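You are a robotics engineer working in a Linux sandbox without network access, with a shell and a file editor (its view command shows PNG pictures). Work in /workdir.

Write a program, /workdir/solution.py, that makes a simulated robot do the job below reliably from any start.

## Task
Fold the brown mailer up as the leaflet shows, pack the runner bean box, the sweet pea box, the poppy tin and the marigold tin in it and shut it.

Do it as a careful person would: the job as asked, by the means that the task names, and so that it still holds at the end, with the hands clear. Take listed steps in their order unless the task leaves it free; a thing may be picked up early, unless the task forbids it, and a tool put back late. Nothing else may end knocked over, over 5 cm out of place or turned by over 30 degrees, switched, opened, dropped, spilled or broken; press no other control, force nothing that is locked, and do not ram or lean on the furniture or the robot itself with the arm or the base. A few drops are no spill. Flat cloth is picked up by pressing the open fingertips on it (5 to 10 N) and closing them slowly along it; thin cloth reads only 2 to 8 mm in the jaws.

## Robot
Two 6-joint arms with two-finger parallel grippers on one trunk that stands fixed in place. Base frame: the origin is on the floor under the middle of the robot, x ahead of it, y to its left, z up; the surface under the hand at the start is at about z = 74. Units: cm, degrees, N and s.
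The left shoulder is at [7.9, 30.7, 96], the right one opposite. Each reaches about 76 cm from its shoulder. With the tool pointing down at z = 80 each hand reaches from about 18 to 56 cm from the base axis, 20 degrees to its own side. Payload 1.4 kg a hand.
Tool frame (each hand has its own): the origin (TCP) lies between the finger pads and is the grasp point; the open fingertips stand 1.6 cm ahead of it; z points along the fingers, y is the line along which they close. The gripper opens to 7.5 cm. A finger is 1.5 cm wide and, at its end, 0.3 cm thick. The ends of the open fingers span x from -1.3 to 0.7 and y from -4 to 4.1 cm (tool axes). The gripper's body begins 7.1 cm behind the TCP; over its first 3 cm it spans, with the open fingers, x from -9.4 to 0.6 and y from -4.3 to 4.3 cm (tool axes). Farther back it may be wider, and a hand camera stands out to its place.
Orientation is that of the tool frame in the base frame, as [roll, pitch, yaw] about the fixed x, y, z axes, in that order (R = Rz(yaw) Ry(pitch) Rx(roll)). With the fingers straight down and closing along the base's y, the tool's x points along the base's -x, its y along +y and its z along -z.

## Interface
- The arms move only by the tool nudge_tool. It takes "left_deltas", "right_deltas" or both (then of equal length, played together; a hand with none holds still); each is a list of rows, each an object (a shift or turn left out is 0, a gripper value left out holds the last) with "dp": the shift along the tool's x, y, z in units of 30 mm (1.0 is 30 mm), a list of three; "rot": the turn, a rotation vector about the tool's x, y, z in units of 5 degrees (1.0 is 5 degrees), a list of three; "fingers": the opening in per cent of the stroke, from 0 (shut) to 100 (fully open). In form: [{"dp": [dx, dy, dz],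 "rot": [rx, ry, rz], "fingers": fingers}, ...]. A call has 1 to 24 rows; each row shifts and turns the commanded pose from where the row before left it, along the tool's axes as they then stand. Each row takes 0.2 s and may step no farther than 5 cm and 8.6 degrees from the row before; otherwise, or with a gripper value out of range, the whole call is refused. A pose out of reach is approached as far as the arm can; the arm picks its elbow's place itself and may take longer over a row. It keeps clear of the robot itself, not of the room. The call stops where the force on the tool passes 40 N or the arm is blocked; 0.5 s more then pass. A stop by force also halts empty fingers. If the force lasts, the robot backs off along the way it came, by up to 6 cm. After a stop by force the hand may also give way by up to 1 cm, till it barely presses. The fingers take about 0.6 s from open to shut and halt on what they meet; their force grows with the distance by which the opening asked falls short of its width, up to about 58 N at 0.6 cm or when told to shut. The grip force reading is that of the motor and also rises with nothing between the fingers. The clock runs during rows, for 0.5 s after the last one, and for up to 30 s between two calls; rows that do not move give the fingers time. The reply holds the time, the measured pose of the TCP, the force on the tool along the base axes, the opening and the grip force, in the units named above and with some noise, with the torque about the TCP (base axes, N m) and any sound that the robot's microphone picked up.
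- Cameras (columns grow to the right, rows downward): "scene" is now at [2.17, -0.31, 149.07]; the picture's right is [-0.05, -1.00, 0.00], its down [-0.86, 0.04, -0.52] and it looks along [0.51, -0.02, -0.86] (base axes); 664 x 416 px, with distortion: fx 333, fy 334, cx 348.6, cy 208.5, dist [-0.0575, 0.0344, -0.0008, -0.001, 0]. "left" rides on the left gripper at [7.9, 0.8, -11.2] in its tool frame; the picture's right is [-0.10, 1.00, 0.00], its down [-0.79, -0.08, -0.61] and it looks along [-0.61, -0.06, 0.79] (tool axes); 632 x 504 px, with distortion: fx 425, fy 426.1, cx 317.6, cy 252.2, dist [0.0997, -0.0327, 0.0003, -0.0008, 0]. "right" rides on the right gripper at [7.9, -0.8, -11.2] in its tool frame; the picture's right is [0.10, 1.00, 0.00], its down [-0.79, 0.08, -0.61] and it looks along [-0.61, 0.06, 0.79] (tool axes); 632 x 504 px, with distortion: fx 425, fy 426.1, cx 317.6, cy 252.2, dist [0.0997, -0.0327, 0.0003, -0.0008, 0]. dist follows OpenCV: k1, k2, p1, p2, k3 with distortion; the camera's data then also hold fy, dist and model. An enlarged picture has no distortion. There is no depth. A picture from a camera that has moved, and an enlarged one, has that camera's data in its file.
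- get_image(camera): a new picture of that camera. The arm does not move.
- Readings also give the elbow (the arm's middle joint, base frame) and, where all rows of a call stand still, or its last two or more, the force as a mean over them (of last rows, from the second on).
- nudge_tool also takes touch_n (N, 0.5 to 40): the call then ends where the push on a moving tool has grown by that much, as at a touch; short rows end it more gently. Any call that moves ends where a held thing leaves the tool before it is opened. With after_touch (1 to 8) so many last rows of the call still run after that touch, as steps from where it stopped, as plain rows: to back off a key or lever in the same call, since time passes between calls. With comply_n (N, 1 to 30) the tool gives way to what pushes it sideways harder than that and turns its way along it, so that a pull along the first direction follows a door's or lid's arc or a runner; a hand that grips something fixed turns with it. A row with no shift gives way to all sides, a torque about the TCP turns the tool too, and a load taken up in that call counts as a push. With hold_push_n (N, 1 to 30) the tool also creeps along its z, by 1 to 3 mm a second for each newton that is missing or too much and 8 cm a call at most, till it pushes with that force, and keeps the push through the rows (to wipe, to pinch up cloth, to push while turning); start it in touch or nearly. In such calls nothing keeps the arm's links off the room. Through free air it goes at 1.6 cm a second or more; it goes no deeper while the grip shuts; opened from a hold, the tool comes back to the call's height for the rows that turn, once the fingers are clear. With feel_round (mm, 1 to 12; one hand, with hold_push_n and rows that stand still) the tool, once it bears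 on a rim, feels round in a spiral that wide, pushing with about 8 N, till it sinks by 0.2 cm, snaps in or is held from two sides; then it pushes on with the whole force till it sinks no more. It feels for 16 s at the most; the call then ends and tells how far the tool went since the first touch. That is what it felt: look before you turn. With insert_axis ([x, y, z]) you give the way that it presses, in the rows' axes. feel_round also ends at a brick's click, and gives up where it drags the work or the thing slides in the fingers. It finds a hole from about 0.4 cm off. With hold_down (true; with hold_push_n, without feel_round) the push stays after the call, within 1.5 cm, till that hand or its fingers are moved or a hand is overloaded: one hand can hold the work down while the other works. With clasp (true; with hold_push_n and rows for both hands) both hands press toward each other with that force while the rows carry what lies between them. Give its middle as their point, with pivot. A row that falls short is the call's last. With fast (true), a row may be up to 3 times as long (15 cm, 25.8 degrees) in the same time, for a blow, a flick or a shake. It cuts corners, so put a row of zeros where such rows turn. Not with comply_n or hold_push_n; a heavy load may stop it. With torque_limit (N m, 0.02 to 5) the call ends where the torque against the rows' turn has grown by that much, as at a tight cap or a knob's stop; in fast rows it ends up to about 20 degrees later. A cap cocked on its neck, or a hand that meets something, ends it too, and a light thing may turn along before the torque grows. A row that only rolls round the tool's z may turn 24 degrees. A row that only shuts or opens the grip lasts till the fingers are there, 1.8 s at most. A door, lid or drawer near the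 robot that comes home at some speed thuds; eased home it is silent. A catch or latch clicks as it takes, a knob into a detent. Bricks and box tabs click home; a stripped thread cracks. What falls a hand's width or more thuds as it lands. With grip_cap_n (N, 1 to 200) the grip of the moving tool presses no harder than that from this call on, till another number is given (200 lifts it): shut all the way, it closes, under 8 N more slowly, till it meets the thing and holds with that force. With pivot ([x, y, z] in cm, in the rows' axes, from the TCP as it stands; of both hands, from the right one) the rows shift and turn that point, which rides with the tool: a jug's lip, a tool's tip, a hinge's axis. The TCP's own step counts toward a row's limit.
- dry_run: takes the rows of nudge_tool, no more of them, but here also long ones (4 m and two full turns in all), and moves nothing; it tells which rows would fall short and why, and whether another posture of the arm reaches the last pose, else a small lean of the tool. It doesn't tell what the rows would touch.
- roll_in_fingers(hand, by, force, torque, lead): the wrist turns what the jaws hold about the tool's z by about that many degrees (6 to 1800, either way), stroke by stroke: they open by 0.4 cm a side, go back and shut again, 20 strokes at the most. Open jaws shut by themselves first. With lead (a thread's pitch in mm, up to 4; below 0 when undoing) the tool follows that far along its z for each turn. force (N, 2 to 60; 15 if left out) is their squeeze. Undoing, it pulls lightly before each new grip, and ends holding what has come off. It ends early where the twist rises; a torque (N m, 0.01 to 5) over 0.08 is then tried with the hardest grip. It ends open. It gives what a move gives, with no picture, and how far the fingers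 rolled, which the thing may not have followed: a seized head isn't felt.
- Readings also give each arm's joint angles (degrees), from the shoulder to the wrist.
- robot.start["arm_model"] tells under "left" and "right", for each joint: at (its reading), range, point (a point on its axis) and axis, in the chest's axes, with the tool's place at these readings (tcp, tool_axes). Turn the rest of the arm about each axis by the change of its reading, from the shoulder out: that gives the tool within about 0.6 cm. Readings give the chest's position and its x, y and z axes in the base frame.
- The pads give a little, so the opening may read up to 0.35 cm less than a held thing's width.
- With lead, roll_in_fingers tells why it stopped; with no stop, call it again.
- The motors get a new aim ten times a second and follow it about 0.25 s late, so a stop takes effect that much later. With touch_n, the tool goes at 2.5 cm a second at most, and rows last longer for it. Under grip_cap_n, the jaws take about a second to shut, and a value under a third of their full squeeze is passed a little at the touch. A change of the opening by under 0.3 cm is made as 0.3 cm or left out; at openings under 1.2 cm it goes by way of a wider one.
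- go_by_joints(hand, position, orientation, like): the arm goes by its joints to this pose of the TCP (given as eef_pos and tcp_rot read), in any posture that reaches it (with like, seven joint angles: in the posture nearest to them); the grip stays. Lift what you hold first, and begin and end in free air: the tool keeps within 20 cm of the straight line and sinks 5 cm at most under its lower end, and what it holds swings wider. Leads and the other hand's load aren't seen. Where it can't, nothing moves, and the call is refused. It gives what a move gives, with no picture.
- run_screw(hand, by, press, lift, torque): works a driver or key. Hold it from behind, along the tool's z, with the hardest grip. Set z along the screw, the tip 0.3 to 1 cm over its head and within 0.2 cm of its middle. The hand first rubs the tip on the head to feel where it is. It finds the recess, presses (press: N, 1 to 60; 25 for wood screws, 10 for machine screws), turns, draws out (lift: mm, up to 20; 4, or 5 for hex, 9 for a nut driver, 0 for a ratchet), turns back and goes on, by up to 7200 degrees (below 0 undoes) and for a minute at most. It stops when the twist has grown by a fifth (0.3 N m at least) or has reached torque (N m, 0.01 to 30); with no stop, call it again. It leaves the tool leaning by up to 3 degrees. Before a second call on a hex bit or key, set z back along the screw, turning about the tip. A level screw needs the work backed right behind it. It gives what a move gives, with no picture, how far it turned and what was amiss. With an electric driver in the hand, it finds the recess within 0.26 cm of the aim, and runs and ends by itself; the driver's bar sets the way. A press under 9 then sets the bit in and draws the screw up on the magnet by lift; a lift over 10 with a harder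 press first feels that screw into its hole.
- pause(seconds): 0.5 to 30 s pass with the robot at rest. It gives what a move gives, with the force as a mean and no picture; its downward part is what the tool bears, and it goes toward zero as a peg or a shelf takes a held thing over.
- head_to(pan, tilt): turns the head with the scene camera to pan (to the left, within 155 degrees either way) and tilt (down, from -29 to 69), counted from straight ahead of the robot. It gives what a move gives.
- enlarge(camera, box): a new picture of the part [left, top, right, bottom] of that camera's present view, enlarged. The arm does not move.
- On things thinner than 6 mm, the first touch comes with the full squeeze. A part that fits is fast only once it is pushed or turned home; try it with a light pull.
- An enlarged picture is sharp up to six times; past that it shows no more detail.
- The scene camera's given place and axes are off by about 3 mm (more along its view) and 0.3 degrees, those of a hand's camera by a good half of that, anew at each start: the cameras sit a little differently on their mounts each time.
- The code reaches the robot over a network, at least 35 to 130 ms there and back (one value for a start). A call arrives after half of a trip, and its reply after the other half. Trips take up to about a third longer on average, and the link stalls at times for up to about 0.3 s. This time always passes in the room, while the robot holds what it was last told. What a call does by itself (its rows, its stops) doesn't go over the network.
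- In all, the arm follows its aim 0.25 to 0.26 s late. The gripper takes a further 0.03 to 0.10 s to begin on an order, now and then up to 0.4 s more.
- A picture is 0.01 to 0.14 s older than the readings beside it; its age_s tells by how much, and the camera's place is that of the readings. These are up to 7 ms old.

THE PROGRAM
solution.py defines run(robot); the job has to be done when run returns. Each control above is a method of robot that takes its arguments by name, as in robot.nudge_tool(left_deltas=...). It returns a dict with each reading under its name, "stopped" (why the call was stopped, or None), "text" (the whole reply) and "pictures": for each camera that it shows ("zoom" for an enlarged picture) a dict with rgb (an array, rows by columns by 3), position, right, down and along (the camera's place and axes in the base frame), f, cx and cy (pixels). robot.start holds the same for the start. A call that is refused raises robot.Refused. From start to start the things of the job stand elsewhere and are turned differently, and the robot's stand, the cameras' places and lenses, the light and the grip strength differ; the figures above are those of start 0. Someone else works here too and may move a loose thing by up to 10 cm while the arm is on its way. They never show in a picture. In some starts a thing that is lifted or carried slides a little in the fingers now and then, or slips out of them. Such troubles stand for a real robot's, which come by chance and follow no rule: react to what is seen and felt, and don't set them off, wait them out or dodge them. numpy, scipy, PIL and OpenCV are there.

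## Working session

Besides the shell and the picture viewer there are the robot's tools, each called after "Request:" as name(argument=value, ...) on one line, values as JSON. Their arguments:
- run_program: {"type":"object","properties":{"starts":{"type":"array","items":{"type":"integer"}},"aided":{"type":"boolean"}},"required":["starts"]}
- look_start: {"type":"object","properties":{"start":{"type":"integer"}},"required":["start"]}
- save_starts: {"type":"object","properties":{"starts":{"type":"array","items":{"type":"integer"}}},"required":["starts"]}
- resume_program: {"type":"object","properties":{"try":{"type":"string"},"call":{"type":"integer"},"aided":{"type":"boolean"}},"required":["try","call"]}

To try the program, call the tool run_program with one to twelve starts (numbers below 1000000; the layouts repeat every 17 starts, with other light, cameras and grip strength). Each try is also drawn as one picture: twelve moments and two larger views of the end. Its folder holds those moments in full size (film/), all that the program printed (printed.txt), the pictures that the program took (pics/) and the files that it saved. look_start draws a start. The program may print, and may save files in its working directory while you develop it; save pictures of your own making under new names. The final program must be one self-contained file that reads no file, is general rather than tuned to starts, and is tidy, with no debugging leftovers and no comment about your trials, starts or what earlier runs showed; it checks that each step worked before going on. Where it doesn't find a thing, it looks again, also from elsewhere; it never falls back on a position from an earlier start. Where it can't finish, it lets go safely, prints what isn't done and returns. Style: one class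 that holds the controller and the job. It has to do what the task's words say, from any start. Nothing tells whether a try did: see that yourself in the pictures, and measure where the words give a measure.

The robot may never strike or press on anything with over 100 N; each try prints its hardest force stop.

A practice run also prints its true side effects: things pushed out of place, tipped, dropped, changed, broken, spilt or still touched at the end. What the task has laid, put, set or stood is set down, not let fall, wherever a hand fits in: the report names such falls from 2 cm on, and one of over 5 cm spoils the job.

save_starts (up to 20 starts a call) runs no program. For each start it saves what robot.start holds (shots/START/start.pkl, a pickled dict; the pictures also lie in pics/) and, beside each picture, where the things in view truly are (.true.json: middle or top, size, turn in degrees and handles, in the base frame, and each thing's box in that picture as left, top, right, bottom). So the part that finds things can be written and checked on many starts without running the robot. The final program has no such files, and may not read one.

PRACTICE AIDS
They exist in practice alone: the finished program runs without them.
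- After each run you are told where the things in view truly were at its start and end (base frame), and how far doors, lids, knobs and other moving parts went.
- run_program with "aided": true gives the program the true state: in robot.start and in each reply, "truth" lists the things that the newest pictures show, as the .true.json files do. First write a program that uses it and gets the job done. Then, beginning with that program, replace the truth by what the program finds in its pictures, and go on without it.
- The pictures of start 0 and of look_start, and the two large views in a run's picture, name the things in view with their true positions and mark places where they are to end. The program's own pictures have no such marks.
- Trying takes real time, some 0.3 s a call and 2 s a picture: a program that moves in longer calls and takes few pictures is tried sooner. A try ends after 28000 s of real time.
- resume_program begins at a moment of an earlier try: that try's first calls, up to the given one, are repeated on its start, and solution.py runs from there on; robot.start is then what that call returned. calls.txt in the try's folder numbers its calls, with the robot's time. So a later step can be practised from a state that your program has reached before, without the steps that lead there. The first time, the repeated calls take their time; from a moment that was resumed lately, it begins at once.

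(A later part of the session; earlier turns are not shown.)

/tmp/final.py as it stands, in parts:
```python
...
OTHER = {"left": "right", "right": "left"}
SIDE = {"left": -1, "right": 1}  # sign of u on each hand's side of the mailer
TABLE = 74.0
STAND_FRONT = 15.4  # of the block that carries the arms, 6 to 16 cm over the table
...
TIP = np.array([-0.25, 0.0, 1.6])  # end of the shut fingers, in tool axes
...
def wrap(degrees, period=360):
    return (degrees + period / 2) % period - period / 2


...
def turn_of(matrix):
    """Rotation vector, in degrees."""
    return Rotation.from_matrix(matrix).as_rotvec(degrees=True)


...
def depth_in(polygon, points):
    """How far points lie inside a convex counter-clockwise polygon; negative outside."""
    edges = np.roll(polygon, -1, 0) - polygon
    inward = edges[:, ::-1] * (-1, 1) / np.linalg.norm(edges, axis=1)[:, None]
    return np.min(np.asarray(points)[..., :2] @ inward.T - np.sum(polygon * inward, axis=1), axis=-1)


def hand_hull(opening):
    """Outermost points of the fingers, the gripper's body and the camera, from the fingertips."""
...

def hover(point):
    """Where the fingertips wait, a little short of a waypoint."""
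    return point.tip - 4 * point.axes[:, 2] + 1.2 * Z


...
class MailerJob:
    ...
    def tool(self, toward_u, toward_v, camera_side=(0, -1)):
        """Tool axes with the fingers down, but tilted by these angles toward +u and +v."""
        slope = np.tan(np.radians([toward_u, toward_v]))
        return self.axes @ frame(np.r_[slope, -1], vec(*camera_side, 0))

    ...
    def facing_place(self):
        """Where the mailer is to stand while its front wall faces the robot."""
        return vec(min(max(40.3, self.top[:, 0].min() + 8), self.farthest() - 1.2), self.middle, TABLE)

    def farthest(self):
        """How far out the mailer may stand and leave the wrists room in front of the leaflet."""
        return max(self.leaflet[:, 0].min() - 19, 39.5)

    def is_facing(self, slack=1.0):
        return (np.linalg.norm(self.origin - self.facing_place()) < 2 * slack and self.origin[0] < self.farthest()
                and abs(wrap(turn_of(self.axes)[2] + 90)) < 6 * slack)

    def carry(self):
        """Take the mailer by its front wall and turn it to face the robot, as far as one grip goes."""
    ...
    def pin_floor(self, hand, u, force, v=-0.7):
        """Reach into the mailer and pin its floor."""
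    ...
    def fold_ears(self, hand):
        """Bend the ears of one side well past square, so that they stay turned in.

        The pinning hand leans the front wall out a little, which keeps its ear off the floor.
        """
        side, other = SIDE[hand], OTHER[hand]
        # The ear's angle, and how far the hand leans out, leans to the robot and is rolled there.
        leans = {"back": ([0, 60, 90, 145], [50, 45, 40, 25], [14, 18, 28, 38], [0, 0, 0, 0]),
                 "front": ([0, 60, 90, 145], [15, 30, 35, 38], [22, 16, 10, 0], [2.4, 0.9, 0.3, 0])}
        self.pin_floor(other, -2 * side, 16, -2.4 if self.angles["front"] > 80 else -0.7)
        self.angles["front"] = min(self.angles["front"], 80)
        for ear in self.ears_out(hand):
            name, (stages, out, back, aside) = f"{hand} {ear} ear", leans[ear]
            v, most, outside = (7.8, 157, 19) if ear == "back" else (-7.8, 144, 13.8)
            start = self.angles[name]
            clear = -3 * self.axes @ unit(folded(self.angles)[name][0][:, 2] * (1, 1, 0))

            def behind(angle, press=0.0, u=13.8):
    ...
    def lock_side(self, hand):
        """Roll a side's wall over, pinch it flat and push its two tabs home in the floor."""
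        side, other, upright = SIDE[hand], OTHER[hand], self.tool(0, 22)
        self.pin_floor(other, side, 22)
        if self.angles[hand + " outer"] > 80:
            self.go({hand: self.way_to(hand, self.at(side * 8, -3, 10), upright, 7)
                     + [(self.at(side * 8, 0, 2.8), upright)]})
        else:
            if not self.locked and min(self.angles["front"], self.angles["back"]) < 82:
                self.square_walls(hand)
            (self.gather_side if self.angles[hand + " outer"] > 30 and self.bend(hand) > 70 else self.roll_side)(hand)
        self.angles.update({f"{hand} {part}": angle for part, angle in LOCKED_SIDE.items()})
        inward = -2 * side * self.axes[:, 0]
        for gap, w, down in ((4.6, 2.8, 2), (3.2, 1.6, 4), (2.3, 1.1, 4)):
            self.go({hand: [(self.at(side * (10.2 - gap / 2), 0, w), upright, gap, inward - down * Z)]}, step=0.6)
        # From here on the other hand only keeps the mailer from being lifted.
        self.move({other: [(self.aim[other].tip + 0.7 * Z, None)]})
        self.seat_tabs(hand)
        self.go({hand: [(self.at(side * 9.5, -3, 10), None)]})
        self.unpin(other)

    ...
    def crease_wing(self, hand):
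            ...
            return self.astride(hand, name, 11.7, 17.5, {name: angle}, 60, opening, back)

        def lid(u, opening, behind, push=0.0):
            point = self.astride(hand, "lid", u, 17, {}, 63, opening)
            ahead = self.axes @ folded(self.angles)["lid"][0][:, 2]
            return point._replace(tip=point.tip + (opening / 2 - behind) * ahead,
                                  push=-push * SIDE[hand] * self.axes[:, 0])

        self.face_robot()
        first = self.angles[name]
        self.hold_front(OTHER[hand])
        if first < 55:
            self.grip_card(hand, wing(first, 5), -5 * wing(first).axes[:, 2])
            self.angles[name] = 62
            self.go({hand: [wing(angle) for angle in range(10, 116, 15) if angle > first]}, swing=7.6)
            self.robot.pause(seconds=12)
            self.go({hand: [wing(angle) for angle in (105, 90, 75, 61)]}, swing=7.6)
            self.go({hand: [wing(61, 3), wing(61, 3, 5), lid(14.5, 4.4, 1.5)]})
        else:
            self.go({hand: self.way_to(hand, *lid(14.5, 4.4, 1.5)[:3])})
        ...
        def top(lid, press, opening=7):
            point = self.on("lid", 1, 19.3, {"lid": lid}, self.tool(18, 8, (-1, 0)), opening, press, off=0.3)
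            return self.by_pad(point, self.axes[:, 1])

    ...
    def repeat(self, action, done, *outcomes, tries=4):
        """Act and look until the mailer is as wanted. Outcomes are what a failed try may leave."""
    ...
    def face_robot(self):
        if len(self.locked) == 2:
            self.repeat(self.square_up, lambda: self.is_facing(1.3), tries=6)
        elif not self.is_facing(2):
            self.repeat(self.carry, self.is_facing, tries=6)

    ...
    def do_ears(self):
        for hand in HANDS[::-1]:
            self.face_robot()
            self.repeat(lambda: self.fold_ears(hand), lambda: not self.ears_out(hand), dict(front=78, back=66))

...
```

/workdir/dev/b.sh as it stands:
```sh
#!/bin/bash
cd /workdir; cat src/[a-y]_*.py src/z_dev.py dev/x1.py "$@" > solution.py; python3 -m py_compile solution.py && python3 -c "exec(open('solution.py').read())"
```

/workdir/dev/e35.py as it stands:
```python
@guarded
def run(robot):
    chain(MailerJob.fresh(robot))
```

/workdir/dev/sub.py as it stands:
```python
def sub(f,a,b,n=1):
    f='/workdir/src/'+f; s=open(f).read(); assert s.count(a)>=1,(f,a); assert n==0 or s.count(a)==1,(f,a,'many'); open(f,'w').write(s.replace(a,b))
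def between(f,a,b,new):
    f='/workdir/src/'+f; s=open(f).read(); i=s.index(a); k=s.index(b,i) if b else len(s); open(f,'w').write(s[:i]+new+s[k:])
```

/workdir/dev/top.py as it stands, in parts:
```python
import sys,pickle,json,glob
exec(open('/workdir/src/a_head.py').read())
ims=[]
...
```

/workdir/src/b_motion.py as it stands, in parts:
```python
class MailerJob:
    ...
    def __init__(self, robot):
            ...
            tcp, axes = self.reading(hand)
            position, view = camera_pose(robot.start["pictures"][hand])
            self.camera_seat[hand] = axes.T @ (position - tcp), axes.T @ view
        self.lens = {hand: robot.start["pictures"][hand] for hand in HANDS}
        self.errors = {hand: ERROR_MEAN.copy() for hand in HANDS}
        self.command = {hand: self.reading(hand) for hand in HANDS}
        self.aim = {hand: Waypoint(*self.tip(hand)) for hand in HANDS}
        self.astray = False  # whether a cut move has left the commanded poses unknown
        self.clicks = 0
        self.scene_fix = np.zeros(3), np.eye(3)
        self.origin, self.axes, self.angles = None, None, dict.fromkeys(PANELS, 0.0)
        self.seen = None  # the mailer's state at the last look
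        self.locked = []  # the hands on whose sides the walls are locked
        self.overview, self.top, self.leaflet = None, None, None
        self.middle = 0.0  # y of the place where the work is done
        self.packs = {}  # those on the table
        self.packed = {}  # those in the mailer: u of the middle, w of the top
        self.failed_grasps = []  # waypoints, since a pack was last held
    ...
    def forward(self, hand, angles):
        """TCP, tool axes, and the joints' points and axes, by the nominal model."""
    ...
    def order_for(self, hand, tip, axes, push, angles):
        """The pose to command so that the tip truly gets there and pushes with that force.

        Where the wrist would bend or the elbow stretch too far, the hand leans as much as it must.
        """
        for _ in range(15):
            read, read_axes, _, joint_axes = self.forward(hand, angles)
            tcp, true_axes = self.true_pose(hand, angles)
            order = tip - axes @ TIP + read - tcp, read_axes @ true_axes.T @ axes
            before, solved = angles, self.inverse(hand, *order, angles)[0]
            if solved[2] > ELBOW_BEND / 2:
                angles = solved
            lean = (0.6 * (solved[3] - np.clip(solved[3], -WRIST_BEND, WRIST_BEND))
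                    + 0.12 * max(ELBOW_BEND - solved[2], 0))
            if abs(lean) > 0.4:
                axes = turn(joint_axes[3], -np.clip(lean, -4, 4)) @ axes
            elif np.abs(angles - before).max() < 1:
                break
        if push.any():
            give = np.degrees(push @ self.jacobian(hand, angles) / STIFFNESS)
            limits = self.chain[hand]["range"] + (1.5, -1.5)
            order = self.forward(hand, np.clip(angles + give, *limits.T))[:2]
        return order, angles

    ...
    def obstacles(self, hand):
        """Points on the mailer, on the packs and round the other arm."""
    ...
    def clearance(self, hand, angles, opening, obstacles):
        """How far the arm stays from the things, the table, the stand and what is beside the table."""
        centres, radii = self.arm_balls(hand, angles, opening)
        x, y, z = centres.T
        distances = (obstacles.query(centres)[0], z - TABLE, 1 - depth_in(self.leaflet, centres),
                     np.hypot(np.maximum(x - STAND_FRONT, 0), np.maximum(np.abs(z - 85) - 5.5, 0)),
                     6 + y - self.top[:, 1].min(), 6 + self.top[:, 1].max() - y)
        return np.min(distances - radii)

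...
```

```bash
cd /workdir && grep -n "STAND_FRONT" src/*.py | cut -c1-170; python3 - <<'E'
exec(open('/workdir/dev/sub.py').read())
sub('a_head.py','''def hover(point):''','''def off_stand(points):
    """How far points lie from the block that carries the arms."""
    return np.hypot(np.maximum(points[:, 0] - STAND_FRONT, 0), np.maximum(np.abs(points[:, 2] - 85) - 5.5, 0))


def hover(point):''')
sub('b_motion.py','''        Where the wrist would bend or the elbow stretch too far, the hand leans as much as it must.
''','''        Where the wrist would bend or the elbow stretch too far, the hand leans as much as it must,
        and where the commanded pose would meet the stand, it pushes less.
''')
sub('b_motion.py','''            order = self.forward(hand, np.clip(angles + give, *limits.T))[:2]
''','''            for part in np.linspace(1, 0.3, 15):
                order = self.forward(hand, np.clip(angles + part * give, *limits.T))[:2]
                if off_stand(order[0] + (hand_hull(0) + TIP) @ order[1].T).min() > 0.6:
                    break
''')
sub('b_motion.py','''        x, y, z = centres.T
        distances = (obstacles.query(centres)[0], z - TABLE, 1 - depth_in(self.leaflet, centres),
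                     np.hypot(np.maximum(x - STAND_FRONT, 0), np.maximum(np.abs(z - 85) - 5.5, 0)),
                     6 + y - self.top[:, 1].min(), 6 + self.top[:, 1].max() - y)
''','''        _, y, z = centres.T
        distances = (obstacles.query(centres)[0], z - TABLE, 1 - depth_in(self.leaflet, centres), off_stand(centres),
                     6 + y - self.top[:, 1].min(), 6 + self.top[:, 1].max() - y)
''')
sub('f_fold.py','self.farthest() - 1.2), self.middle','self.farthest() - 0.9), self.middle')
sub('f_fold.py','.min() - 19, 39.5)','.min() - 19, 39.8)')
sub('f_fold.py','''        return (np.linalg.norm(self.origin - self.facing_place()) < 2 * slack and self.origin[0] < self.farthest()
                and abs(wrap(turn_of(self.axes)[2] + 90)) < 6 * slack)
''','''        return (np.linalg.norm(self.origin - self.facing_place()) < 2 * slack
                and STAND_FRONT + 22.6 - slack / 2 < self.origin[0] < self.farthest() + (slack - 1) / 2
                and abs(wrap(turn_of(self.axes)[2] + 90)) < 6 * slack)
''')
sub('f_fold.py','''        self.pin_floor(other, -2 * side, 16,''','''        self.face_robot()
        self.pin_floor(other, -2 * side, 16,''')
sub('f_fold.py','''        side, other, upright = SIDE[hand], OTHER[hand], self.tool(0, 22)
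        self.pin_floor(other, side, 22)
''','''        self.face_robot()
        side, other, upright = SIDE[hand], OTHER[hand], self.tool(0, 22)
        self.pin_floor(other, side, 22)
''')
sub('i_job.py','''            self.face_robot()
            self.repeat(lambda: self.fold_ears''','''            self.repeat(lambda: self.fold_ears''')
sub('i_job.py','''        self.face_robot()
        self.clicks = 0
''','''        self.clicks = 0
''')
E
python3 dev/final.py /tmp/f.py; grep -n "def reach" -A22 src/*.py | cut -c1-170; grep -n "def look(" -A45 src/c_vision.py | cut -c1-170
```

```text
src/a_head.py:24:STAND_FRONT = 15.4  # of the block that carries the arms, 6 to 16 cm over the table
src/b_motion.py:252:                     np.hypot(np.maximum(x - STAND_FRONT, 0), np.maximum(np.abs(z - 85) - 5.5, 0)),
src/d_packs.py:100:                or np.any((hull[:, 0] < STAND_FRONT + 2.2) & (np.abs(hull[:, 2] - 85.5) < 7.5))):
unused globals/methods ['run']
unused attrs set() unknown attrs set()
1907 lines; long: []
src/d_packs.py:93:    def reach(self, hand, tip, axes, guess=None, opening=0, elbow=45, holding=None):
src/d_packs.py-94-        """Joint angles if the hand gets there with ease, clear of the stand and the things."""
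src/d_packs.py-95-        hull = tip + hand_hull(opening) @ axes.T
src/d_packs.py-96-        wrist, ends = tip + axes @ (-4.2, 0, -18.2), self.top[:, 1]
src/d_packs.py-97-        if not ends.min() + 5 < wrist[1] < ends.max() - 5:
src/d_packs.py-98-            return None
src/d_packs.py-99-        if (hull[12:, 2].min() < TABLE + 1 or depth_in(self.leaflet, hull).max() > -2
src/d_packs.py-100-                or np.any((hull[:, 0] < STAND_FRONT + 2.2) & (np.abs(hull[:, 2] - 85.5) < 7.5))):
src/d_packs.py-101-            return None
src/d_packs.py-102-        u, v, w = ((hull - self.origin) @ self.axes).T
src/d_packs.py-103-        at_walls = (np.abs(u) < 11) & (np.abs(v) < 6.7) & (w < 7)
src/d_packs.py-104-        at_lid = (np.abs(u) < 14.6) & (np.abs(v - 7.5) < 2.5) & (w > 5)
src/d_packs.py-105-        if self.off_packs(hull, holding) < 0.8 or self.locked and np.any(at_walls | at_lid):
src/d_packs.py-106-            return None
src/d_packs.py-107-        angles, margin = self.inverse(hand, tip - axes @ TIP, axes, guess)
src/d_packs.py-108-        bend = angles[3] - self.errors[hand][3]
src/d_packs.py-109-        return angles if margin > 7 and angles[2] > elbow and bend < WRIST_BEND else None
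src/d_packs.py-110-
src/d_packs.py-111-    def holds_at(self, grasp, foot, heading, name):
src/d_packs.py-112-        """The waypoint at which a grasp holds a pack that lies there; None if out of reach."""
src/d_packs.py-113-        point = Waypoint(foot + heading @ grasp.tip, heading @ grasp.axes)
src/d_packs.py-114-        free = all(self.reach(grasp.hand, tip, point.axes, None, 7.5, 35, name) is not None
src/d_packs.py-115-                   for tip in (point.tip, hover(point)))
193:    def look(self, *outcomes):
194-        """Find the mailer's pose and angles: as believed, as last seen, or with one of these outcomes."""
195-        self.park()
196-        guesses = [self.state(), self.seen] + [self.state(**outcome) for outcome in outcomes]
197-        expected = np.array([[guess.angles[name] for name in PANELS] for guess in guesses])
198-        points = np.vstack([placed(panel_poses(guess), CORNERS) for guess in guesses])
199-        rng = np.random.default_rng(0)
200-        for margin, head in ((2.5, None), (10, None), (20, None), (10, HEAD_VIEWS[1]), (10, HEAD_VIEWS[2])):
201-            if head:
202-                self.robot.head_to(**head)
203-                self.scene()
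204-            picture = self.scene(points, margin)
205-            evidence = self.evidence(picture)
206-            score = likeness(picture, evidence)
207-            if margin > 5:
208-                strays = [State(origin + np.r_[rng.normal(0, margin / 2, 2), 0],
209-                                axes @ turn(Z, rng.normal(0, 2 * margin)), angles)
210-                          for origin, axes, angles in guesses for _ in range(500)]
211-                guesses = guesses + sorted(strays, key=score)[-4:]
212-            fits = guesses
213-            for sizes, keep in (((8, 4), 2), ((2, 1, 0.5), 1)):
214-                rated = sorted((self.refine(score, fit, expected, sizes) for fit in fits), key=lambda fit: -fit[0])
215-                fits = [fit for _, fit in rated[:keep]]
216-            found = fits[0]
217-            shape = silhouette(picture, panel_poses(found))
218-            left_out = cv2.erode(np.uint8((evidence > 0.9) & (shape == 0)), np.ones((5, 5)))
219-            bare = cv2.erode(np.uint8(self.colours(picture)[1] & (shape == 1)), np.ones((5, 5)))
220-            misfit = (left_out.sum() + bare.sum() + 1) / (np.sum(shape * (evidence > 0)) + 1)
221-            self.dev_look(picture, guesses, None, found, misfit)
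222-            if misfit < 0.02:
223-                self.origin, self.axes, self.angles = found
224-                self.seen = self.state()
225-                return
226-        raise Unfinished("the mailer was lost from sight")
227-
228-    # ----- Calibrating the arms on the blank -----
229-
230-    def is_free(self, hand, tip, axes, guess=None, floor=TABLE + 4):
231-        """Joint angles if the pose is in easy reach and clear of the table and the robot's stand."""
232-        tcp = tip - axes @ TIP
233-        camera, heel = tcp + axes @ (9, 0, -11), tcp + axes @ (-9, 0, -7)
234-        if min(camera[2], heel[2]) < floor + 2 or min(camera[0], heel[0]) < 23:
235-            return None
236-        angles, margin = self.inverse(hand, tcp, axes, guess)
237-        return angles if margin > 7 else None
238-
```

```bash
cd /workdir && python3 - <<'E'
exec(open('/workdir/dev/sub.py').read())
sub('f_fold.py','STAND_FRONT + 22.6 - slack / 2 < self.origin[0]','STAND_FRONT + 22 < self.origin[0]')
E
python3 dev/final.py /tmp/f.py && cp -r src bak/src_102 && dev/b.sh dev/e35.py
```

```text
unused globals/methods ['run']
unused attrs set() unknown attrs set()
1907 lines; long: []
```

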